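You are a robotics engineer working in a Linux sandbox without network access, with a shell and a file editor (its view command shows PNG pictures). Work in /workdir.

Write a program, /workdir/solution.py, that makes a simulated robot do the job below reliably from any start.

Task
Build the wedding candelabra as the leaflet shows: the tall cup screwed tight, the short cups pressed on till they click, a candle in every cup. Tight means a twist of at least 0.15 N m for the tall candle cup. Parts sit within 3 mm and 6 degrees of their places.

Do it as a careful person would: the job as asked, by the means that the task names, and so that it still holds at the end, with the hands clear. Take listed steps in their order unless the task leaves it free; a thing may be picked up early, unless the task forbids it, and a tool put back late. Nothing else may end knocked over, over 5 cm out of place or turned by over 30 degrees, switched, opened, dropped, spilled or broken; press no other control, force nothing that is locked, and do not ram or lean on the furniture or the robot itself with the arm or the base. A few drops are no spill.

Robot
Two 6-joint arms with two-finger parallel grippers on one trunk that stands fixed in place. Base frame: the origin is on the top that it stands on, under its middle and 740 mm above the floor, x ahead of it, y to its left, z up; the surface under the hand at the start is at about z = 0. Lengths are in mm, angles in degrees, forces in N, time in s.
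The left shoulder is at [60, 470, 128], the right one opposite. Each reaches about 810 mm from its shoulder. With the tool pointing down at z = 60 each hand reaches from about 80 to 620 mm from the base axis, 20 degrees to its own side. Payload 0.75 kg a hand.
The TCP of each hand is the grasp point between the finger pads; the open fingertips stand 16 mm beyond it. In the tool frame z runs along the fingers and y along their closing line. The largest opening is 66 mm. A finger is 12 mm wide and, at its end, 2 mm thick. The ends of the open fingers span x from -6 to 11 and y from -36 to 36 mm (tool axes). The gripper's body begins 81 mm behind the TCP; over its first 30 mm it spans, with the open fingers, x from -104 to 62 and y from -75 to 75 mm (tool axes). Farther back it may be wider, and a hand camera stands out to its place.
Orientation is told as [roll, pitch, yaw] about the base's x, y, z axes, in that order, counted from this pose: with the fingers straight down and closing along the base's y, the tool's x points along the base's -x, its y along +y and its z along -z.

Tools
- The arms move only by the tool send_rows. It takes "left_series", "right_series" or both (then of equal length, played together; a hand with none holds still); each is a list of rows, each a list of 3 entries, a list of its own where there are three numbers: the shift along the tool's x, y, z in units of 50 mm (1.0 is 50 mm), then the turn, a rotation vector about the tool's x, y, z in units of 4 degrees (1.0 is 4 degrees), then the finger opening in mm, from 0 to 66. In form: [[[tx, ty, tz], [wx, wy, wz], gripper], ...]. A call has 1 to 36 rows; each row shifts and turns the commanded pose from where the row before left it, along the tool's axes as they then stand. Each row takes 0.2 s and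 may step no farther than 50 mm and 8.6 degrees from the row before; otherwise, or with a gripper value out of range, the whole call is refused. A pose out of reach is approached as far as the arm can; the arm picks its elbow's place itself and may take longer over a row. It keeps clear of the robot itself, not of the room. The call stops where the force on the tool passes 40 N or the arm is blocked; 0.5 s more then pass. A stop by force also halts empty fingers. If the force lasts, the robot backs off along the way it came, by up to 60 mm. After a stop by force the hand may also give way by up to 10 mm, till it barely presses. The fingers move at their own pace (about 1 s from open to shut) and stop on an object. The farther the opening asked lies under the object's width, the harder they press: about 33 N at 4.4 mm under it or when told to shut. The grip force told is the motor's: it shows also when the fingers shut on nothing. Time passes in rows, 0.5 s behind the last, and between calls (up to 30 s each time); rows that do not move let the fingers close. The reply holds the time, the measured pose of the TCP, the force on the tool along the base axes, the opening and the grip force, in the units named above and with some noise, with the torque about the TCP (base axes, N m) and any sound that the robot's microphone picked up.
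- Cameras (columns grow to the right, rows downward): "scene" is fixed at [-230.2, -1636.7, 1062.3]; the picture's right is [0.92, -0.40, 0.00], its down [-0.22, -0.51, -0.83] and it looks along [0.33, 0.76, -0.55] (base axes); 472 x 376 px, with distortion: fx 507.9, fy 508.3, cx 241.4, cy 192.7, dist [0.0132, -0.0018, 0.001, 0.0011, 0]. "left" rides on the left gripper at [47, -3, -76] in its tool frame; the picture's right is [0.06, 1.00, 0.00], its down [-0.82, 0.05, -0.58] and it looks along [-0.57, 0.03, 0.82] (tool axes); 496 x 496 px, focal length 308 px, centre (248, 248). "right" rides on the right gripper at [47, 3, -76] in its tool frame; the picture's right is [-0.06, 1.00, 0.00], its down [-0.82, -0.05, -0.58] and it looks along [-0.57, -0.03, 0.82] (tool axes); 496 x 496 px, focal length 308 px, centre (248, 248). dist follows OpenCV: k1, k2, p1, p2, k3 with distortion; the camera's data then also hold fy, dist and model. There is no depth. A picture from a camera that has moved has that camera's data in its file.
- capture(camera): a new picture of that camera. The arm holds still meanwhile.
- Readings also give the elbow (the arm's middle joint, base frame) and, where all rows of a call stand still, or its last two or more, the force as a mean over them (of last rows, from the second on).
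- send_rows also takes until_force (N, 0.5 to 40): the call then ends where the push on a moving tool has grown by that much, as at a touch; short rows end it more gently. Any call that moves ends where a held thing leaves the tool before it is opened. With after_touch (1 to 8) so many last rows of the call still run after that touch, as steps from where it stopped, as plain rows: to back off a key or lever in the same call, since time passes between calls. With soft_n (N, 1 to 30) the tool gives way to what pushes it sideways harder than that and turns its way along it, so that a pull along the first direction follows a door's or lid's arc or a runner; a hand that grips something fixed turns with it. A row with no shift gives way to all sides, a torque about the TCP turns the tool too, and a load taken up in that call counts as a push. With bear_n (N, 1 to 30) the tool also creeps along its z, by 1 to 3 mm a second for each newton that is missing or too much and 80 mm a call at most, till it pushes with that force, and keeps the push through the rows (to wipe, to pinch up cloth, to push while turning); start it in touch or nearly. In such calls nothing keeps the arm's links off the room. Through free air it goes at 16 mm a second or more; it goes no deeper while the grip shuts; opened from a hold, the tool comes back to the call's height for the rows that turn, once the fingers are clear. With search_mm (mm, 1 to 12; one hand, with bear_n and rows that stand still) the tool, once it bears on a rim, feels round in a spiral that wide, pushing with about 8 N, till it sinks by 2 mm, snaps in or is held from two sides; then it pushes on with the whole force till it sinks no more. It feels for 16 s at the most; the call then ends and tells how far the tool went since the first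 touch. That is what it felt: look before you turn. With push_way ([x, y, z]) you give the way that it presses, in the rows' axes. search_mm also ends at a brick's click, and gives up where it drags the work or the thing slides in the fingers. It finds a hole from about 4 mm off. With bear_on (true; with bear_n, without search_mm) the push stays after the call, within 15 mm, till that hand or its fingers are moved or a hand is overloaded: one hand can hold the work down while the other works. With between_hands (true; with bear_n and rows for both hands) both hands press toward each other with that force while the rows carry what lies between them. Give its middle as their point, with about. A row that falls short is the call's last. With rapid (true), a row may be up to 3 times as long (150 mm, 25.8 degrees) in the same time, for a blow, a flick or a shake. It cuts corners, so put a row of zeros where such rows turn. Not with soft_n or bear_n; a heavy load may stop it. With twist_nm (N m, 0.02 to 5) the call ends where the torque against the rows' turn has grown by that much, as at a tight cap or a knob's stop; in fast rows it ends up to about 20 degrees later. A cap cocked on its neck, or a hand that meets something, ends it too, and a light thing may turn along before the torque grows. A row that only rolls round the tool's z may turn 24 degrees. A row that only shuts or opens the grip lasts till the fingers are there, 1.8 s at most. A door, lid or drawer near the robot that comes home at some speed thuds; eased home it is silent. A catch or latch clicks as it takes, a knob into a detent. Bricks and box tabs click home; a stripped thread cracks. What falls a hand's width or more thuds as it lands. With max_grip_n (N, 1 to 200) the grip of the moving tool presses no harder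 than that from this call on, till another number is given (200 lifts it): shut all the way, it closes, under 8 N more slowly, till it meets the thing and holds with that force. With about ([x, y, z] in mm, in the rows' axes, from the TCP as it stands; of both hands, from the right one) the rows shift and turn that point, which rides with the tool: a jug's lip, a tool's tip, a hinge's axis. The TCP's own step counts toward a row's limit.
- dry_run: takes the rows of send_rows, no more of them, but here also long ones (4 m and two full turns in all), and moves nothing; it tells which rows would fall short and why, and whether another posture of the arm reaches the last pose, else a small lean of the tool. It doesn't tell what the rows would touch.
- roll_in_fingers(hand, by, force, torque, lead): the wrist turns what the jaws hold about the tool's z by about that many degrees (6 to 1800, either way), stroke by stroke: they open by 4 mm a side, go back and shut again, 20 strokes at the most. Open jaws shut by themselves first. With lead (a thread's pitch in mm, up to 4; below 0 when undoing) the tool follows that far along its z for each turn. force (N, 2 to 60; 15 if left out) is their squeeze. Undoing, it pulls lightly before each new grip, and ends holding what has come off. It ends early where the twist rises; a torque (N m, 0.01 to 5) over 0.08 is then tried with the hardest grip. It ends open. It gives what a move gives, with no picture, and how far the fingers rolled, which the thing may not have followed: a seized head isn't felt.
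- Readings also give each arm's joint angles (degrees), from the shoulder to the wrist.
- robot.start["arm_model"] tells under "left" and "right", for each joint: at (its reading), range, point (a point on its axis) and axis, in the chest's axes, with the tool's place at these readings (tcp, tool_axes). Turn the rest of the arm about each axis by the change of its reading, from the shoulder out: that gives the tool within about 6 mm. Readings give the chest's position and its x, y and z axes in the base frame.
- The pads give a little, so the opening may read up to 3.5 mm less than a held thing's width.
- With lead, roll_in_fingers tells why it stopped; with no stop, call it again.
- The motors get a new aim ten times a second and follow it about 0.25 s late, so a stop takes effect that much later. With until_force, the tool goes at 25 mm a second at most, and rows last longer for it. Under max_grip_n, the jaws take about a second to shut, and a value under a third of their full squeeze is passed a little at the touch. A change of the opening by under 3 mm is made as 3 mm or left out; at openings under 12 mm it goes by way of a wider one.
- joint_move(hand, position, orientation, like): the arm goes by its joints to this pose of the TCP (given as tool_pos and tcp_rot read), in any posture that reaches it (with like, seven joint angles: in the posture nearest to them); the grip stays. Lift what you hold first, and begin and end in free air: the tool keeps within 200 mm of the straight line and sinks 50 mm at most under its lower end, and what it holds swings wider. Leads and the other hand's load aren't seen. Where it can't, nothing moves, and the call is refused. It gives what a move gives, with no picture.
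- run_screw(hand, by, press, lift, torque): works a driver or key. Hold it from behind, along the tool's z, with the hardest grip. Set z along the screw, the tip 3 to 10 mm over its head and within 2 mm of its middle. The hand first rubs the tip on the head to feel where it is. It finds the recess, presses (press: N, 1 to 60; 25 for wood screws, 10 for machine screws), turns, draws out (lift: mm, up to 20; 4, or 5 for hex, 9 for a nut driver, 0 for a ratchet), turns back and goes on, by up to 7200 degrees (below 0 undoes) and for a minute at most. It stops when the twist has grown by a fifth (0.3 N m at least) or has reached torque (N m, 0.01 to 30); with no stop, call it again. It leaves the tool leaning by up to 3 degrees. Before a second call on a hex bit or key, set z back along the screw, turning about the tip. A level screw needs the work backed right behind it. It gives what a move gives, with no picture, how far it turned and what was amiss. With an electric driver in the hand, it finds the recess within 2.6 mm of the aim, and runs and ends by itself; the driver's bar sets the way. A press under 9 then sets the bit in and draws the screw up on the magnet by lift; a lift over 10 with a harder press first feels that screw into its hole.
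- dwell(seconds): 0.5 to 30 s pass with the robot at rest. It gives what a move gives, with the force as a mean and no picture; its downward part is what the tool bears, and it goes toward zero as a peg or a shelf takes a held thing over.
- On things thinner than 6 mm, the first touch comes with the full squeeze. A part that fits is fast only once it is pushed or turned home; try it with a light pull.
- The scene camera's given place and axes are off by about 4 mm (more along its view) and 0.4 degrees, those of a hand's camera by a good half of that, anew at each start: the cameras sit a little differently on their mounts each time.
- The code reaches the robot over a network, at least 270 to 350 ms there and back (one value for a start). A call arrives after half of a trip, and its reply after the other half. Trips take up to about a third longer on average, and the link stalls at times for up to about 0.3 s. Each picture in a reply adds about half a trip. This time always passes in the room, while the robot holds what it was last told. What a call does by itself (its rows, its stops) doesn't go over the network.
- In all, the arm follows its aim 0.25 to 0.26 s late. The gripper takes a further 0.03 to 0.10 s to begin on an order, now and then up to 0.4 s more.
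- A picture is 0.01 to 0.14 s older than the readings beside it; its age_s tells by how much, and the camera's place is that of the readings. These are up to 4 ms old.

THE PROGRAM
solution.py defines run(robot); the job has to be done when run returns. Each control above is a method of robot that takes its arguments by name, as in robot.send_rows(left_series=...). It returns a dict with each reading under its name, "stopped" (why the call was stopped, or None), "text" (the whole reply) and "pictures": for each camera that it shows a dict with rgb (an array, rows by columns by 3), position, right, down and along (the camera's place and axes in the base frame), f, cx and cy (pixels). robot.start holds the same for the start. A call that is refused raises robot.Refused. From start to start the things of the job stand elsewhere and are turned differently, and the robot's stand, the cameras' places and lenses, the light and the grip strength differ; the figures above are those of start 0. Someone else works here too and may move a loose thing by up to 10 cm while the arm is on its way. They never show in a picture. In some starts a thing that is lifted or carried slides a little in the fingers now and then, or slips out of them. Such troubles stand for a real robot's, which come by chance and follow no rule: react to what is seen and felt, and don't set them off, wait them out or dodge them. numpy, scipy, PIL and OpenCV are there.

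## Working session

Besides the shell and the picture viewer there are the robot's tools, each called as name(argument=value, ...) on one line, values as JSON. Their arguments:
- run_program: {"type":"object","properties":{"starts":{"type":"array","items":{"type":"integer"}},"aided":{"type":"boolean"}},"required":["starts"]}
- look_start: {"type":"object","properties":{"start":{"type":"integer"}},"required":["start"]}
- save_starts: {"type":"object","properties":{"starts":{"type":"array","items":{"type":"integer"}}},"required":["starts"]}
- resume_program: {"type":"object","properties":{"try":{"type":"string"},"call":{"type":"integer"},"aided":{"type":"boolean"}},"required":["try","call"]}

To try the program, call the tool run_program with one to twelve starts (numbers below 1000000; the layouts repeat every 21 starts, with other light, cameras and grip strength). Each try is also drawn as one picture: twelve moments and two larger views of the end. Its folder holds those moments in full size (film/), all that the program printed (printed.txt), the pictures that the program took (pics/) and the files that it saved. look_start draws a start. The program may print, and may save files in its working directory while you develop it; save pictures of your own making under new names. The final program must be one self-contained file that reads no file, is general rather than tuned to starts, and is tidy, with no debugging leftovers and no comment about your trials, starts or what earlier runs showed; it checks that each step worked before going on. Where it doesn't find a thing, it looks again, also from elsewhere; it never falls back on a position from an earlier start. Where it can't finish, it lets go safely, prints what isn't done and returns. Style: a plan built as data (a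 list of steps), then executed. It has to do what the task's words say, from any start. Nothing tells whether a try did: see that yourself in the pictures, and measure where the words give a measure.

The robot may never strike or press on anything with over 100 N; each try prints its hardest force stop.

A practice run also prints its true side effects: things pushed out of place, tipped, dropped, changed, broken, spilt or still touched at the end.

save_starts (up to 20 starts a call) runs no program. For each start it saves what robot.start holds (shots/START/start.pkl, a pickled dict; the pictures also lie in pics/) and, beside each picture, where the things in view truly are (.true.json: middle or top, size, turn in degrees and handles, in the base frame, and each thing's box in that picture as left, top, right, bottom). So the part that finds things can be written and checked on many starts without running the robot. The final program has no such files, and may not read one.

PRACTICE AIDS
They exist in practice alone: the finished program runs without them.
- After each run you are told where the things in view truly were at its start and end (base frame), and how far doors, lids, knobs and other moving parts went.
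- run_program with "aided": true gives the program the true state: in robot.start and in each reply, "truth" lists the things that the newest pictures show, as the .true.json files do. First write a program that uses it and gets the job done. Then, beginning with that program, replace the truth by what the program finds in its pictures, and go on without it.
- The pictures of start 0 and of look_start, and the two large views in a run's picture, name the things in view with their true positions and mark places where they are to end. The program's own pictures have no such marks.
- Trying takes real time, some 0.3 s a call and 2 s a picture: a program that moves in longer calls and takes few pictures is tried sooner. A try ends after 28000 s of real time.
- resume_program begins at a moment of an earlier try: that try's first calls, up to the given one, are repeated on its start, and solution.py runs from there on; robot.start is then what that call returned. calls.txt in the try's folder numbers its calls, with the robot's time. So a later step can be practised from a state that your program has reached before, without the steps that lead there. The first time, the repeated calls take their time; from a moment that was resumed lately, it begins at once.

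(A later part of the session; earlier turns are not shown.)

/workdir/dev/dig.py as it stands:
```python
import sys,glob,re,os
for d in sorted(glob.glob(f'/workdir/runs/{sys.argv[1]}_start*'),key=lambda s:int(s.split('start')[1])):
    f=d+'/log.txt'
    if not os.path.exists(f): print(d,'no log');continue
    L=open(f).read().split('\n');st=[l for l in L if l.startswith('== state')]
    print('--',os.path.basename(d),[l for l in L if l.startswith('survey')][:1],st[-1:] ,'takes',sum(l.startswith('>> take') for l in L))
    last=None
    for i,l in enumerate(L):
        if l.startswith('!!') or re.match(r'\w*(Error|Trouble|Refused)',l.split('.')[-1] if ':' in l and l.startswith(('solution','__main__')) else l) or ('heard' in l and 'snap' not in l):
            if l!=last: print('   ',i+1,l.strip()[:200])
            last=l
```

run_program(starts=[4,5,8,11,12,13,14,15,16,17,18,19], aided=true)

```text
start 4: the program ran to its end; ended at 1894 s after 1175 calls; force stops 0; side effects: none; picture: runs/023_start4/film.png
truly, at the start (base frame, mm): marble plinth middle [360.0, -130.0, 58.0], turned -90.0 degrees; rose ring middle [455.0, -315.0, 19.0], turned -90.0 degrees; candelabra column middle [397.0, -509.0, 28.0], turned -35.0 degrees; candelabra crosspiece middle [276.0, -319.0, 18.0], turned -33.0 degrees; drip dish middle [324.0, -1.0, 7.0], turned 52.0 degrees; drip dish middle [209.0, -90.0, 7.0], turned -21.0 degrees; drip dish middle [558.0, 169.0, 7.0], turned 0.0 degrees; drip dish middle [144.0, 127.0, 7.0], turned 85.0 degrees; dinner candle middle [431.0, -3.0, 63.0], turned -88.0 degrees; dinner candle middle [430.0, 47.0, 63.0], turned -88.0 degrees; dinner candle middle [428.0, 97.0, 63.0], turned -88.0 degrees; dinner candle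 middle [427.0, 147.0, 63.0], turned -88.0 degrees; dinner candle middle [425.0, 197.0, 63.0], turned -88.0 degrees; tall candle cup middle [193.0, -541.0, 30.0], turned 100.0 degrees; short candle cup middle [136.0, -29.0, 20.0], turned 95.0 degrees; short candle cup middle [474.0, -158.0, 20.0], turned -59.0 degrees
truly, at the end (base frame, mm): marble plinth middle [359.0, -130.0, 58.0], turned -90.0 degrees; rose ring middle [360.0, -129.0, 43.0], turned -91.0 degrees; candelabra column middle [359.0, -129.0, 62.0], turned 34.0 degrees; candelabra crosspiece middle [359.0, -129.0, 108.0], turned 0.0 degrees; drip dish middle [274.0, -129.0, 118.0], turned 60.0 degrees; drip dish middle [445.0, -130.0, 118.0], turned -2.0 degrees; drip dish middle [360.0, -45.0, 118.0], turned -30.0 degrees; drip dish middle [359.0, -214.0, 118.0], turned 40.0 degrees; dinner candle middle [444.0, -130.0, 189.0], turned -158.0 degrees; dinner candle middle [359.0, -214.0, 189.0], turned -69.0 degrees; dinner candle middle [360.0, -130.0, 198.0], turned -123.0 degrees; dinner candle middle [274.0, -129.0, 189.0], turned -127.0 degrees; dinner candle middle [360.0, -44.0, 189.0], turned -108.0 degrees; tall candle cup middle [359.0, -130.0, 135.0], turned 143.0 degrees; short candle cup middle [359.0, -214.0, 136.0], turned 31.0 degrees; short candle cup middle [444.0, -130.0, 136.0], turned -50.0 degrees
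far drip dish: the drip dish is not where it was

start 5: the program ran to its end; ended at 2005 s after 1309 calls; force stops 0; side effects: none; picture: runs/023_start5/film.png
truly, at the start (base frame, mm): marble plinth middle [343.0, -123.0, 58.0], turned -86.0 degrees; rose ring middle [455.0, -315.0, 19.0], turned -90.0 degrees; candelabra column middle [285.0, -523.0, 28.0], turned -119.0 degrees; candelabra crosspiece middle [264.0, -318.0, 18.0], turned -40.0 degrees; drip dish middle [140.0, 128.0, 7.0], turned 138.0 degrees; drip dish middle [209.0, 1.0, 7.0], turned -85.0 degrees; drip dish middle [574.0, 180.0, 7.0], turned -55.0 degrees; drip dish middle [465.0, -91.0, 7.0], turned -30.0 degrees; dinner candle middle [442.0, 18.0, 63.0], turned -81.0 degrees; dinner candle middle [434.0, 67.0, 63.0], turned -81.0 degrees; dinner candle middle [426.0, 117.0, 63.0], turned -81.0 degrees; dinner candle middle [417.0, 166.0, 63.0], turned -81.0 degrees; dinner candle middle [409.0, 215.0, 63.0], turned -81.0 degrees; tall candle cup middle [352.0, -488.0, 30.0], turned -82.0 degrees; short candle cup middle [446.0, -163.0, 20.0], turned -169.0 degrees; short candle cup middle [238.0, -72.0, 20.0], turned 103.0 degrees
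truly, at the end (base frame, mm): marble plinth middle [342.0, -127.0, 58.0], turned -88.0 degrees; rose ring middle [343.0, -126.0, 43.0], turned -88.0 degrees; candelabra column middle [343.0, -126.0, 62.0], turned -27.0 degrees; candelabra crosspiece middle [342.0, -126.0, 108.0], turned 2.0 degrees; drip dish middle [346.0, -211.0, 118.0], turned 105.0 degrees; drip dish middle [340.0, -41.0, 118.0], turned -104.0 degrees; drip dish middle [258.0, -130.0, 118.0], turned -72.0 degrees; drip dish middle [427.0, -123.0, 118.0], turned -32.0 degrees; dinner candle middle [427.0, -124.0, 189.0], turned -99.0 degrees; dinner candle middle [340.0, -41.0, 189.0], turned -99.0 degrees; dinner candle middle [342.0, -127.0, 198.0], turned -69.0 degrees; dinner candle middle [258.0, -129.0, 189.0], turned -122.0 degrees; dinner candle middle [345.0, -212.0, 189.0], turned -153.0 degrees; tall candle cup middle [342.0, -127.0, 135.0], turned -79.0 degrees; short candle cup middle [345.0, -211.0, 136.0], turned -147.0 degrees; short candle cup middle [339.0, -41.0, 136.0], turned 161.0 degrees
column: the column is not where it was

start 8: the program ran to its end; ended at 1883 s after 1184 calls; force stops 0; side effects: none; picture: runs/023_start8/film.png
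truly, at the start (base frame, mm): marble plinth middle [330.0, -211.0, 58.0], turned -90.0 degrees; rose ring middle [455.0, -415.0, 19.0], turned -90.0 degrees; candelabra column middle [502.0, -529.0, 28.0], turned 106.0 degrees; candelabra crosspiece middle [264.0, -437.0, 18.0], turned -32.0 degrees; drip dish middle [127.0, -114.0, 7.0], turned -131.0 degrees; drip dish middle [195.0, 105.0, 7.0], turned 0.0 degrees; drip dish middle [376.0, -93.0, 7.0], turned 154.0 degrees; drip dish middle [350.0, 94.0, 7.0], turned -97.0 degrees; dinner candle middle [457.0, -114.0, 63.0], turned -90.0 degrees; dinner candle middle [457.0, -64.0, 63.0], turned -90.0 degrees; dinner candle middle [457.0, -14.0, 63.0], turned -90.0 degrees; dinner candle middle [457.0, 36.0, 63.0], turned -90.0 degrees; dinner candle middle [457.0, 86.0, 63.0], turned -90.0 degrees; tall candle cup middle [480.0, -590.0, 30.0], turned 81.0 degrees; short candle cup middle [314.0, -8.0, 20.0], turned -107.0 degrees; short candle cup middle [165.0, -193.0, 20.0], turned 177.0 degrees
truly, at the end (base frame, mm): marble plinth middle [330.0, -211.0, 58.0], turned -90.0 degrees; rose ring middle [329.0, -210.0, 43.0], turned 0.0 degrees; candelabra column middle [330.0, -211.0, 62.0], turned 103.0 degrees; candelabra crosspiece middle [329.0, -211.0, 108.0], turned 0.0 degrees; drip dish middle [414.0, -211.0, 118.0], turned -172.0 degrees; drip dish middle [330.0, -296.0, 118.0], turned -59.0 degrees; drip dish middle [329.0, -125.0, 118.0], turned 134.0 degrees; drip dish middle [245.0, -211.0, 118.0], turned -96.0 degrees; dinner candle middle [329.0, -211.0, 198.0], turned -70.0 degrees; dinner candle middle [414.0, -211.0, 189.0], turned -130.0 degrees; dinner candle middle [328.0, -126.0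, 189.0], turned -91.0 degrees; dinner candle middle [330.0, -297.0, 189.0], turned -77.0 degrees; dinner candle middle [244.0, -212.0, 189.0], turned -61.0 degrees; tall candle cup middle [330.0, -211.0, 135.0], turned 119.0 degrees; short candle cup middle [414.0, -211.0, 136.0], turned -129.0 degrees; short candle cup middle [330.0, -296.0, 136.0], turned 169.0 degrees
rose ring: the rose ring is not where it was
rose ring: the rose ring is not seen in the fingers
near short cup: the short cup is not where it was

start 11: the program ran to its end; ended at 1889 s after 1265 calls; force stops 0; side effects: none; picture: runs/023_start11/film.png
truly, at the start (base frame, mm): marble plinth middle [409.0, -133.0, 58.0], turned -92.0 degrees; rose ring middle [429.0, -298.0, 19.0], turned 94.0 degrees; candelabra column middle [224.0, -415.0, 28.0], turned 59.0 degrees; candelabra crosspiece middle [212.0, -235.0, 18.0], turned -79.0 degrees; drip dish middle [144.0, 20.0, 7.0], turned 59.0 degrees; drip dish middle [155.0, 122.0, 7.0], turned 12.0 degrees; drip dish middle [235.0, 122.0, 7.0], turned -4.0 degrees; drip dish middle [319.0, 213.0, 7.0], turned -162.0 degrees; dinner candle middle [460.0, -11.0, 63.0], turned -77.0 degrees; dinner candle middle [449.0, 38.0, 63.0], turned -77.0 degrees; dinner candle middle [438.0, 87.0, 63.0], turned -77.0 degrees; dinner candle middle [427.0, 135.0, 63.0], turned -77.0 degrees; dinner candle middle [417.0, 184.0, 63.0], turned -77.0 degrees; tall candle cup middle [342.0, -442.0, 30.0], turned 162.0 degrees; short candle cup middle [291.0, -84.0, 20.0], turned 34.0 degrees; short candle cup middle [88.0, -58.0, 20.0], turned 67.0 degrees
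truly, at the end (base frame, mm): marble plinth middle [406.0, -139.0, 58.0], turned -94.0 degrees; rose ring middle [406.0, -138.0, 43.0], turned 86.0 degrees; candelabra column middle [406.0, -140.0, 62.0], turned 53.0 degrees; candelabra crosspiece middle [406.0, -139.0, 108.0], turned -95.0 degrees; drip dish middle [490.0, -146.0, 118.0], turned -7.0 degrees; drip dish middle [414.0, -55.0, 118.0], turned -2.0 degrees; drip dish middle [399.0, -223.0, 118.0], turned -30.0 degrees; drip dish middle [321.0, -132.0, 118.0], turned 52.0 degrees; dinner candle middle [218.0, -56.0, 55.0], turned -57.0 degrees; dinner candle middle [146.0, -9.0, 55.0], turned -98.0 degrees; dinner candle middle [438.0, 87.0, 63.0], turned -78.0 degrees; dinner candle middle [427.0, 135.0, 63.0], turned -78.0 degrees; dinner candle middle [416.0, 184.0, 63.0], turned -78.0 degrees; tall candle cup middle [406.0, -139.0, 135.0], turned 167.0 degrees; short candle cup middle [226.0, -80.0, 14.0], turned -65.0 degrees; short candle cup middle [491.0, -146.0, 136.0], turned 38.0 degrees
left short cup: the short cup does not click
left short cup: the short cup does not click
left short cup: the short cup is not seen in its place
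near short cup: no hand can bring a short cup to its place
near short cup: no hand can bring a short cup to its place
near short cup: no hand can bring a short cup to its place
near short cup: no hand can bring a short cup to its place
near short cup: no hand can bring a short cup to its place
near short cup: no hand can bring a short cup to its place
near short cup: no hand can bring a short cup to its place
Giving up: the near short cup cannot be put in its place. Not done: near short cup, far candle, left candle, middle candle, right candle, near candle.

start 12: the program ran to its end; ended at 2534 s after 1706 calls; force stops 0; side effects: none; picture: runs/023_start12/film.png
truly, at the start (base frame, mm): marble plinth middle [334.0, -128.0, 58.0], turned -92.0 degrees; rose ring middle [455.0, -315.0, 19.0], turned -90.0 degrees; candelabra column middle [309.0, -503.0, 28.0], turned 49.0 degrees; candelabra crosspiece middle [273.0, -319.0, 18.0], turned -47.0 degrees; drip dish middle [264.0, 105.0, 7.0], turned -21.0 degrees; drip dish middle [131.0, -7.0, 7.0], turned 145.0 degrees; drip dish middle [552.0, 168.0, 7.0], turned 33.0 degrees; drip dish middle [292.0, 217.0, 7.0], turned 39.0 degrees; dinner candle middle [445.0, -5.0, 63.0], turned -90.0 degrees; dinner candle middle [445.0, 45.0, 63.0], turned -90.0 degrees; dinner candle middle [445.0, 95.0, 63.0], turned -90.0 degrees; dinner candle middle [445.0, 145.0, 63.0], turned -90.0 degrees; dinner candle middle [445.0, 195.0, 63.0], turned -90.0 degrees; tall candle cup middle [496.0, -448.0, 30.0], turned -114.0 degrees; short candle cup middle [218.0, -35.0, 20.0], turned -113.0 degrees; short candle cup middle [302.0, 18.0, 20.0], turned 93.0 degrees
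truly, at the end (base frame, mm): marble plinth middle [334.0, -131.0, 58.0], turned -93.0 degrees; rose ring middle [335.0, -130.0, 43.0], turned -93.0 degrees; candelabra column middle [333.0, -132.0, 62.0], turned 114.0 degrees; candelabra crosspiece middle [334.0, -131.0, 108.0], turned -2.0 degrees; drip dish middle [338.0, -45.0, 118.0], turned -43.0 degrees; drip dish middle [419.0, -134.0, 118.0], turned 89.0 degrees; drip dish middle [331.0, -215.0, 118.0], turned -14.0 degrees; drip dish middle [249.0, -127.0, 118.0], turned -10.0 degrees; dinner candle middle [419.0, -134.0, 189.0], turned -94.0 degrees; dinner candle middle [337.0, -46.0, 189.0], turned -102.0 degrees; dinner candle middle [334.0, -131.0, 198.0], turned -111.0 degrees; dinner candle middle [249.0, -127.0, 189.0], turned -148.0 degrees; dinner candle middle [330.0, -216.0, 189.0], turned -170.0 degrees; tall candle cup middle [334.0, -131.0, 135.0], turned -89.0 degrees; short candle cup middle [330.0, -216.0, 136.0], turned -132.0 degrees; short candle cup middle [338.0, -46.0, 136.0], turned 83.0 degrees
rose ring: the rose ring is not where it was
near candle: the candle sticks 13 mm above its place
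near candle: the candle sticks 12 mm above its place

start 13: the program ran to its end; ended at 1982 s after 1267 calls; force stops 0; side effects: none; picture: runs/023_start13/film.png
truly, at the start (base frame, mm): marble plinth middle [360.0, -130.0, 58.0], turned -90.0 degrees; rose ring middle [455.0, -315.0, 19.0], turned -90.0 degrees; candelabra column middle [250.0, -21.0, 28.0], turned -169.0 degrees; candelabra crosspiece middle [283.0, -317.0, 18.0], turned -42.0 degrees; drip dish middle [239.0, 61.0, 7.0], turned 44.0 degrees; drip dish middle [240.0, 200.0, 7.0], turned -113.0 degrees; drip dish middle [352.0, 101.0, 7.0], turned 29.0 degrees; drip dish middle [479.0, -99.0, 7.0], turned -15.0 degrees; dinner candle middle [451.0, -5.0, 63.0], turned -99.0 degrees; dinner candle middle [459.0, 44.0, 63.0], turned -99.0 degrees; dinner candle middle [467.0, 93.0, 63.0], turned -99.0 degrees; dinner candle middle [476.0, 143.0, 63.0], turned -99.0 degrees; dinner candle middle [484.0, 192.0, 63.0], turned -99.0 degrees; short candle cup middle [330.0, -17.0, 20.0], turned -4.0 degrees; short candle cup middle [380.0, -20.0, 20.0], turned -174.0 degrees; short candle cup middle [483.0, -199.0, 20.0], turned -154.0 degrees
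truly, at the end (base frame, mm): marble plinth middle [359.0, -133.0, 58.0], turned -91.0 degrees; rose ring middle [359.0, -131.0, 43.0], turned -92.0 degrees; candelabra column middle [359.0, -132.0, 62.0], turned -123.0 degrees; candelabra crosspiece middle [360.0, -132.0, 108.0], turned -1.0 degrees; drip dish middle [361.0, -48.0, 118.0], turned 33.0 degrees; drip dish middle [275.0, -131.0, 118.0], turned -145.0 degrees; drip dish middle [358.0, -217.0, 118.0], turned 18.0 degrees; drip dish middle [445.0, -134.0, 118.0], turned -14.0 degrees; dinner candle middle [360.0, -47.0, 189.0], turned -110.0 degrees; dinner candle middle [444.0, -133.0, 189.0], turned -140.0 degrees; dinner candle middle [360.0, -133.0, 198.0], turned -131.0 degrees; dinner candle middle [275.0, -132.0, 189.0], turned -150.0 degrees; dinner candle middle [358.0, -218.0, 189.0], turned -171.0 degrees; tall candle cup middle [359.0, -133.0, 135.0], turned 166.0 degrees; short candle cup middle [361.0, -47.0, 136.0], turned -15.0 degrees; short candle cup middle [444.0, -134.0, 136.0], turned -175.0 degrees

start 14: the program ran to its end; ended at 1491 s after 873 calls; force stops 0; side effects: none; picture: runs/023_start14/film.png
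truly, at the start (base frame, mm): marble plinth middle [369.0, -125.0, 58.0], turned -90.0 degrees; rose ring middle [455.0, -315.0, 19.0], turned -90.0 degrees; candelabra column middle [289.0, -522.0, 28.0], turned 82.0 degrees; candelabra crosspiece middle [265.0, -317.0, 18.0], turned -41.0 degrees; drip dish middle [133.0, -41.0, 7.0], turned -80.0 degrees; drip dish middle [87.0, 76.0, 7.0], turned 157.0 degrees; drip dish middle [297.0, 83.0, 7.0], turned -155.0 degrees; drip dish middle [225.0, 196.0, 7.0], turned 140.0 degrees; dinner candle middle [421.0, -11.0, 63.0], turned -97.0 degrees; dinner candle middle [427.0, 39.0, 63.0], turned -97.0 degrees; dinner candle middle [433.0, 88.0, 63.0], turned -97.0 degrees; dinner candle middle [438.0, 138.0, 63.0], turned -97.0 degrees; dinner candle middle [444.0, 188.0, 63.0], turned -97.0 degrees; tall candle cup middle [347.0, -508.0, 30.0], turned -59.0 degrees; short candle cup middle [239.0, -36.0, 20.0], turned -162.0 degrees; short candle cup middle [246.0, -139.0, 20.0], turned -155.0 degrees
truly, at the end (base frame, mm): marble plinth middle [372.0, -125.0, 58.0], turned -92.0 degrees; rose ring middle [373.0, -125.0, 43.0], turned -92.0 degrees; candelabra column middle [371.0, -125.0, 62.0], turned 125.0 degrees; candelabra crosspiece middle [372.0, -126.0, 108.0], turned -2.0 degrees; drip dish middle [72.0, 11.0, 7.0], turned -80.0 degrees; drip dish middle [376.0, -44.0, 120.0], turned -165.0 degrees; drip dish middle [456.0, -129.0, 118.0], turned 173.0 degrees; drip dish middle [368.0, -210.0, 118.0], turned 117.0 degrees; dinner candle middle [238.0, 116.0, 55.0], turned -80.0 degrees; dinner candle middle [426.0, 39.0, 63.0], turned -97.0 degrees; dinner candle middle [432.0, 88.0, 63.0],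 turned -97.0 degrees; dinner candle middle [438.0, 138.0, 63.0], turned -97.0 degrees; dinner candle middle [444.0, 188.0, 63.0], turned -97.0 degrees; tall candle cup middle [372.0, -125.0, 135.0], turned -33.0 degrees; short candle cup middle [239.0, -36.0, 20.0], turned -162.0 degrees; short candle cup middle [437.0, -388.0, 20.0], turned 154.0 degrees
tall cup: the right arm stopped short: stopped in row 9 (right hand): the held thing left the tool; the commanded pose is now the measured one
far drip dish: the drip dish is not where it was
near drip dish: no hand can bring a drip dish to its place
near drip dish: no hand can bring a drip dish to its place
near drip dish: no hand can bring a drip dish to its place
near drip dish: no hand can bring a drip dish to its place
near drip dish: no hand can bring a drip dish to its place
near drip dish: no hand can bring a drip dish to its place
near drip dish: no hand can bring a drip dish to its place
Giving up: the near drip dish cannot be put in its place. Not done: near drip dish, far short cup, left short cup, right short cup, near short cup, far candle, left candle, middle candle, right candle, near candle.

start 15: the program ran to its end; ended at 1958 s after 1258 calls; force stops 0; side effects: none; picture: runs/023_start15/film.png
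truly, at the start (base frame, mm): marble plinth middle [353.0, -116.0, 58.0], turned -88.0 degrees; rose ring middle [455.0, -315.0, 19.0], turned -90.0 degrees; candelabra column middle [440.0, -437.0, 28.0], turned 9.0 degrees; candelabra crosspiece middle [266.0, -325.0, 18.0], turned -43.0 degrees; drip dish middle [199.0, 142.0, 7.0], turned -140.0 degrees; drip dish middle [159.0, -3.0, 7.0], turned 28.0 degrees; drip dish middle [178.0, -102.0, 7.0], turned -6.0 degrees; drip dish middle [554.0, 162.0, 7.0], turned 103.0 degrees; dinner candle middle [445.0, -5.0, 63.0], turned -90.0 degrees; dinner candle middle [445.0, 45.0, 63.0], turned -90.0 degrees; dinner candle middle [445.0, 95.0, 63.0], turned -90.0 degrees; dinner candle middle [445.0, 145.0, 63.0], turned -90.0 degrees; dinner candle middle [445.0, 195.0, 63.0], turned -90.0 degrees; tall candle cup middle [379.0, -501.0, 30.0], turned 114.0 degrees; short candle cup middle [292.0, 34.0, 20.0], turned 80.0 degrees; short candle cup middle [477.0, -176.0, 20.0], turned 136.0 degrees
truly, at the end (base frame, mm): marble plinth middle [354.0, -116.0, 58.0], turned -87.0 degrees; rose ring middle [355.0, -116.0, 43.0], turned -88.0 degrees; candelabra column middle [353.0, -116.0, 62.0], turned 24.0 degrees; candelabra crosspiece middle [354.0, -116.0, 108.0], turned 2.0 degrees; drip dish middle [358.0, -201.0, 118.0], turned -168.0 degrees; drip dish middle [440.0, -112.0, 118.0], turned -8.0 degrees; drip dish middle [351.0, -32.0, 118.0], turned -13.0 degrees; drip dish middle [269.0, -120.0, 118.0], turned 137.0 degrees; dinner candle middle [439.0, -112.0, 189.0], turned -98.0 degrees; dinner candle middle [353.0, -116.0, 198.0], turned -109.0 degrees; dinner candle middle [358.0, -201.0, 189.0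], turned -77.0 degrees; dinner candle middle [269.0, -120.0, 189.0], turned -121.0 degrees; dinner candle middle [351.0, -31.0, 189.0], turned -109.0 degrees; tall candle cup middle [354.0, -116.0, 135.0], turned 154.0 degrees; short candle cup middle [358.0, -201.0, 136.0], turned 113.0 degrees; short candle cup middle [439.0, -113.0, 136.0], turned 152.0 degrees

start 16: the program ran to its end; ended at 2300 s after 1437 calls; force stops 0; side effects: none; picture: runs/023_start16/film.png
truly, at the start (base frame, mm): marble plinth middle [349.0, -121.0, 58.0], turned -86.0 degrees; rose ring middle [455.0, -315.0, 19.0], turned -90.0 degrees; candelabra column middle [467.0, -529.0, 28.0], turned 106.0 degrees; candelabra crosspiece middle [263.0, -304.0, 18.0], turned -20.0 degrees; drip dish middle [158.0, -77.0, 7.0], turned -119.0 degrees; drip dish middle [139.0, 222.0, 7.0], turned -110.0 degrees; drip dish middle [581.0, 176.0, 7.0], turned -66.0 degrees; drip dish middle [252.0, 50.0, 7.0], turned 118.0 degrees; dinner candle middle [418.0, 22.0, 63.0], turned -68.0 degrees; dinner candle middle [400.0, 68.0, 63.0], turned -68.0 degrees; dinner candle middle [382.0, 115.0, 63.0], turned -68.0 degrees; dinner candle middle [363.0, 161.0, 63.0], turned -68.0 degrees; dinner candle middle [345.0, 208.0, 63.0], turned -68.0 degrees; tall candle cup middle [258.0, -497.0, 30.0], turned 45.0 degrees; short candle cup middle [232.0, -139.0, 20.0], turned 40.0 degrees; short candle cup middle [484.0, -134.0, 20.0], turned -115.0 degrees
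truly, at the end (base frame, mm): marble plinth middle [349.0, -122.0, 58.0], turned -87.0 degrees; rose ring middle [351.0, -122.0, 43.0], turned -87.0 degrees; candelabra column middle [349.0, -123.0, 62.0], turned -180.0 degrees; candelabra crosspiece middle [349.0, -122.0, 108.0], turned 3.0 degrees; drip dish middle [345.0, -38.0, 118.0], turned -145.0 degrees; drip dish middle [354.0, -207.0, 118.0], turned -136.0 degrees; drip dish middle [264.0, -127.0, 118.0], turned -86.0 degrees; drip dish middle [434.0, -118.0, 118.0], turned 91.0 degrees; dinner candle middle [264.0, -127.0, 189.0], turned -84.0 degrees; dinner candle middle [354.0, -207.0, 189.0], turned -155.0 degrees; dinner candle middle [349.0, -123.0, 198.0], turned -84.0 degrees; dinner candle middle [344.0, -37.0, 189.0], turned -87.0 degrees; dinner candle middle [434.0, -118.0, 189.0], turned -147.0 degrees; tall candle cup middle [349.0, -122.0, 135.0], turned 86.0 degrees; short candle cup middle [345.0, -37.0, 136.0], turned 47.0 degrees; short candle cup middle [264.0, -127.0, 136.0], turned -89.0 degrees
far candle: the candle is not where it was
right candle: the left arm finds no clear way

start 17: the program ran to its end; ended at 446 s after 265 calls; force stops 0; side effects: none; picture: runs/023_start17/film.png
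truly, at the start (base frame, mm): marble plinth middle [378.0, -120.0, 58.0], turned -87.0 degrees; rose ring middle [445.0, -312.0, 19.0], turned -91.0 degrees; candelabra column middle [191.0, -476.0, 28.0], turned 98.0 degrees; candelabra crosspiece middle [235.0, -310.0, 18.0], turned -71.0 degrees; drip dish middle [239.0, 64.0, 7.0], turned -91.0 degrees; drip dish middle [56.0, 152.0, 7.0], turned 116.0 degrees; drip dish middle [317.0, 4.0, 7.0], turned 156.0 degrees; drip dish middle [336.0, 104.0, 7.0], turned 102.0 degrees; dinner candle middle [432.0, -5.0, 63.0], turned -86.0 degrees; dinner candle middle [428.0, 45.0, 63.0], turned -86.0 degrees; dinner candle middle [424.0, 95.0, 63.0], turned -86.0 degrees; dinner candle middle [420.0, 145.0, 63.0], turned -86.0 degrees; dinner candle middle [417.0, 195.0, 63.0], turned -86.0 degrees; tall candle cup middle [325.0, -518.0, 30.0], turned -113.0 degrees; short candle cup middle [131.0, 4.0, 20.0], turned 78.0 degrees; short candle cup middle [254.0, -82.0, 20.0], turned 127.0 degrees
truly, at the end (base frame, mm): marble plinth middle [379.0, -120.0, 58.0], turned -87.0 degrees; rose ring middle [378.0, -118.0, 43.0], turned -88.0 degrees; candelabra column middle [191.0, -476.0, 28.0], turned 98.0 degrees; candelabra crosspiece middle [235.0, -310.0, 18.0], turned -71.0 degrees; drip dish middle [239.0, 64.0, 7.0], turned -91.0 degrees; drip dish middle [56.0, 152.0, 7.0], turned 116.0 degrees; drip dish middle [317.0, 4.0, 7.0], turned 156.0 degrees; drip dish middle [336.0, 104.0, 7.0], turned 102.0 degrees; dinner candle middle [432.0, -5.0, 63.0], turned -86.0 degrees; dinner candle middle [428.0, 45.0, 63.0], turned -86.0 degrees; dinner candle middle [424.0, 95.0, 63.0], turned -86.0 degrees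; dinner candle middle [420.0, 145.0, 63.0], turned -86.0 degrees; dinner candle middle [417.0, 195.0, 63.0], turned -86.0 degrees; tall candle cup middle [411.0, -418.0, 30.0], turned -94.0 degrees; short candle cup middle [131.0, 4.0, 20.0], turned 78.0 degrees; short candle cup middle [254.0, -82.0, 20.0], turned 127.0 degrees
column: no hand can bring a column to its place
column: no hand can bring a column to its place
column: no hand can bring a column to its place
column: no hand can bring a column to its place
column: no hand can bring a column to its place
column: no hand can bring a column to its place
column: no hand can bring a column to its place
Giving up: the column cannot be put in its place. Not done: column, crosspiece, tall cup, far drip dish, left drip dish, right drip dish, near drip dish, far short cup, left short cup, right short cup, near short cup, far candle, left candle, middle candle, right candle, near candle.

start 18: the program ran to its end; ended at 654 s after 460 calls; force stops 0; side effects: none; picture: runs/023_start18/film.png
truly, at the start (base frame, mm): marble plinth middle [325.0, -140.0, 58.0], turned -98.0 degrees; rose ring middle [345.0, -340.0, 19.0], turned -88.0 degrees; candelabra column middle [444.0, -490.0, 28.0], turned -156.0 degrees; candelabra crosspiece middle [105.0, -251.0, 18.0], turned -102.0 degrees; drip dish middle [222.0, 92.0, 7.0], turned 7.0 degrees; drip dish middle [33.0, 155.0, 7.0], turned 44.0 degrees; drip dish middle [484.0, 158.0, 7.0], turned -80.0 degrees; drip dish middle [193.0, 189.0, 7.0], turned 95.0 degrees; dinner candle middle [361.0, 1.0, 63.0], turned -97.0 degrees; dinner candle middle [367.0, 50.0, 63.0], turned -97.0 degrees; dinner candle middle [373.0, 100.0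, 63.0], turned -97.0 degrees; dinner candle middle [379.0, 150.0, 63.0], turned -97.0 degrees; dinner candle middle [385.0, 199.0, 63.0], turned -97.0 degrees; tall candle cup middle [433.0, -119.0, 30.0], turned -155.0 degrees; short candle cup middle [102.0, -77.0, 20.0], turned 41.0 degrees; short candle cup middle [261.0, -13.0, 20.0], turned 179.0 degrees
truly, at the end (base frame, mm): marble plinth middle [326.0, -140.0, 58.0], turned -98.0 degrees; rose ring middle [326.0, -139.0, 43.0], turned -97.0 degrees; candelabra column middle [326.0, -140.0, 62.0], turned -81.0 degrees; candelabra crosspiece middle [105.0, -251.0, 18.0], turned -102.0 degrees; drip dish middle [222.0, 92.0, 7.0], turned 7.0 degrees; drip dish middle [33.0, 155.0, 7.0], turned 44.0 degrees; drip dish middle [484.0, 158.0, 7.0], turned -80.0 degrees; drip dish middle [193.0, 189.0, 7.0], turned 95.0 degrees; dinner candle middle [361.0, 1.0, 63.0], turned -97.0 degrees; dinner candle middle [367.0, 50.0, 63.0], turned -97.0 degrees; dinner candle middle [373.0, 100.0, 63.0], turned -97.0 degrees; dinner candle middle [379.0, 150.0, 63.0], turned -97.0 degrees; dinner candle middle [385.0, 199.0, 63.0], turned -97.0 degrees; tall candle cup middle [266.0, -390.0, 30.0], turned -175.0 degrees; short candle cup middle [102.0, -77.0, 20.0], turned 41.0 degrees; short candle cup middle [261.0, -13.0, 20.0], turned 179.0 degrees
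column: the column sticks 64 mm above its place
crosspiece: no hand can bring a crosspiece to its place
crosspiece: no hand can bring a crosspiece to its place
crosspiece: no hand can bring a crosspiece to its place
crosspiece: no hand can bring a crosspiece to its place
crosspiece: no hand can bring a crosspiece to its place
crosspiece: no hand can bring a crosspiece to its place
crosspiece: no hand can bring a crosspiece to its place
Giving up: the crosspiece cannot be put in its place. Not done: crosspiece, tall cup, far drip dish, left drip dish, right drip dish, near drip dish, far short cup, left short cup, right short cup, near short cup, far candle, left candle, middle candle, right candle, near candle.

start 19: the program ran to its end; ended at 1712 s after 1099 calls; force stops 0; side effects: none; picture: runs/023_start19/film.png
truly, at the start (base frame, mm): marble plinth middle [359.0, -322.0, 58.0], turned -91.0 degrees; rose ring middle [455.0, -515.0, 19.0], turned -90.0 degrees; candelabra column middle [504.0, -659.0, 28.0], turned -44.0 degrees; candelabra crosspiece middle [258.0, -537.0, 18.0], turned -52.0 degrees; drip dish middle [79.0, -126.0, 7.0], turned 137.0 degrees; drip dish middle [186.0, -178.0, 7.0], turned 112.0 degrees; drip dish middle [375.0, -183.0, 7.0], turned -84.0 degrees; drip dish middle [361.0, 0.0, 7.0], turned -80.0 degrees; dinner candle middle [463.0, -182.0, 63.0], turned -86.0 degrees; dinner candle middle [460.0, -132.0, 63.0], turned -86.0 degrees; dinner candle middle [456.0, -82.0, 63.0], turned -86.0 degrees; dinner candle middle [452.0, -32.0, 63.0], turned -86.0 degrees; dinner candle middle [449.0, 18.0, 63.0], turned -86.0 degrees; tall candle cup middle [178.0, -731.0, 30.0], turned -124.0 degrees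; short candle cup middle [224.0, -266.0, 20.0], turned 27.0 degrees; short candle cup middle [462.0, -274.0, 20.0], turned -53.0 degrees
truly, at the end (base frame, mm): marble plinth middle [359.0, -323.0, 58.0], turned -92.0 degrees; rose ring middle [361.0, -323.0, 43.0], turned -91.0 degrees; candelabra column middle [360.0, -323.0, 62.0], turned 14.0 degrees; candelabra crosspiece middle [360.0, -323.0, 108.0], turned -1.0 degrees; drip dish middle [362.0, -238.0, 118.0], turned 85.0 degrees; drip dish middle [275.0, -321.0, 118.0], turned 89.0 degrees; drip dish middle [445.0, -325.0, 118.0], turned -87.0 degrees; drip dish middle [357.0, -409.0, 118.0], turned -83.0 degrees; dinner candle middle [445.0, -326.0, 189.0], turned -128.0 degrees; dinner candle middle [362.0, -238.0, 189.0], turned -99.0 degrees; dinner candle middle [359.0, -323.0, 198.0], turned -101.0 degrees; dinner candle middle [357.0, -408.0, 189.0], turned -129.0 degrees; dinner candle middle [274.0, -321.0, 189.0], turned -105.0 degrees; tall candle cup middle [359.0, -323.0, 135.0], turned -64.0 degrees; short candle cup middle [362.0, -238.0, 136.0], turned 13.0 degrees; short candle cup middle [445.0, -325.0, 136.0], turned -55.0 degrees
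crosspiece: the short cup is not where it was
```

```bash
cd /workdir; python3 dev/dig.py 023 | cut -c1-170 | grep -v Giving; grep -n "left short cup" runs/023_start11/log.txt | head
```

```text
-- 023_start4 ['survey [1, 1, 1, 1, 4, 4, 5] cpu 41 clock 187.7'] ['== state 16 at call 1173'] takes 19
    428 !! far drip dish: the drip dish is not where it was
-- 023_start5 ['survey [1, 1, 1, 1, 4, 4, 5] cpu 39 clock 176.3'] ['== state 16 at call 1307'] takes 24
    96 !! column: the column is not where it was
-- 023_start8 ['survey [1, 1, 1, 1, 4, 4, 5] cpu 44 clock 190.7'] ['== state 16 at call 1183'] takes 22
    10 !! rose ring: the rose ring is not where it was
    52 !! rose ring: the rose ring is not seen in the fingers
    977 !! near short cup: the short cup is not where it was
-- 023_start11 ['survey [1, 1, 1, 1, 4, 4, 5] cpu 39 clock 183.0'] ['== state 10 at call 1179'] takes 18
    1015 !! left short cup: the short cup does not click
    1127 !! left short cup: the short cup is not seen in its place
    1414 !! near short cup: no hand can bring a short cup to its place
-- 023_start12 ['survey [1, 1, 1, 1, 4, 4, 5] cpu 43 clock 188.8'] ['== state 16 at call 1705'] takes 24
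    10 !! rose ring: the rose ring is not where it was
    1771 !! near candle: the candle sticks 13 mm above its place
    1904 !! near candle: the candle sticks 12 mm above its place
-- 023_start13 ['survey [1, 1, 1, 1, 4, 4, 5] cpu 45 clock 197.2'] ['== state 16 at call 1265'] takes 21
-- 023_start14 ['survey [1, 1, 1, 1, 4, 4, 5] cpu 39 clock 175.6'] ['== state 6 at call 790'] takes 14
    449 !! tall cup: the right arm stopped short: stopped in row 9 (right hand): the held thing left the tool; the commanded pose is now the measured one
    615 !! far drip dish: the drip dish is not where it was
    914 !! near drip dish: no hand can bring a drip dish to its place
-- 023_start15 ['survey [1, 1, 1, 1, 4, 4, 5] cpu 43 clock 197.9'] ['== state 16 at call 1256'] takes 20
-- 023_start16 ['survey [1, 1, 1, 1, 4, 4, 5] cpu 42 clock 196.2'] ['== state 16 at call 1435'] takes 24
    1199 !! far candle: the candle is not where it was
    1545 !! right candle: the left arm finds no clear way
-- 023_start17 ['survey [1, 1, 1, 1, 4, 4, 5] cpu 46 clock 195.6'] ['== state 0 at call 187'] takes 2
    125 !! column: no hand can bring a column to its place
-- 023_start18 ['survey [1, 1, 1, 1, 4, 4, 5] cpu 42 clock 182.8'] ['== state 1 at call 375'] takes 3
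    209 !! column: the column sticks 64 mm above its place
    352 !! crosspiece: no hand can bring a crosspiece to its place
-- 023_start19 ['survey [1, 1, 1, 1, 4, 4, 5] cpu 39 clock 157.0'] ['== state 16 at call 1098'] takes 21
    170 !! crosspiece: the short cup is not where it was
879:STEP 9 left short cup clock 1247.6
1015:!! left short cup: the short cup does not click
1104:!! left short cup: the short cup does not click
1127:!! left short cup: the short cup is not seen in its place
```

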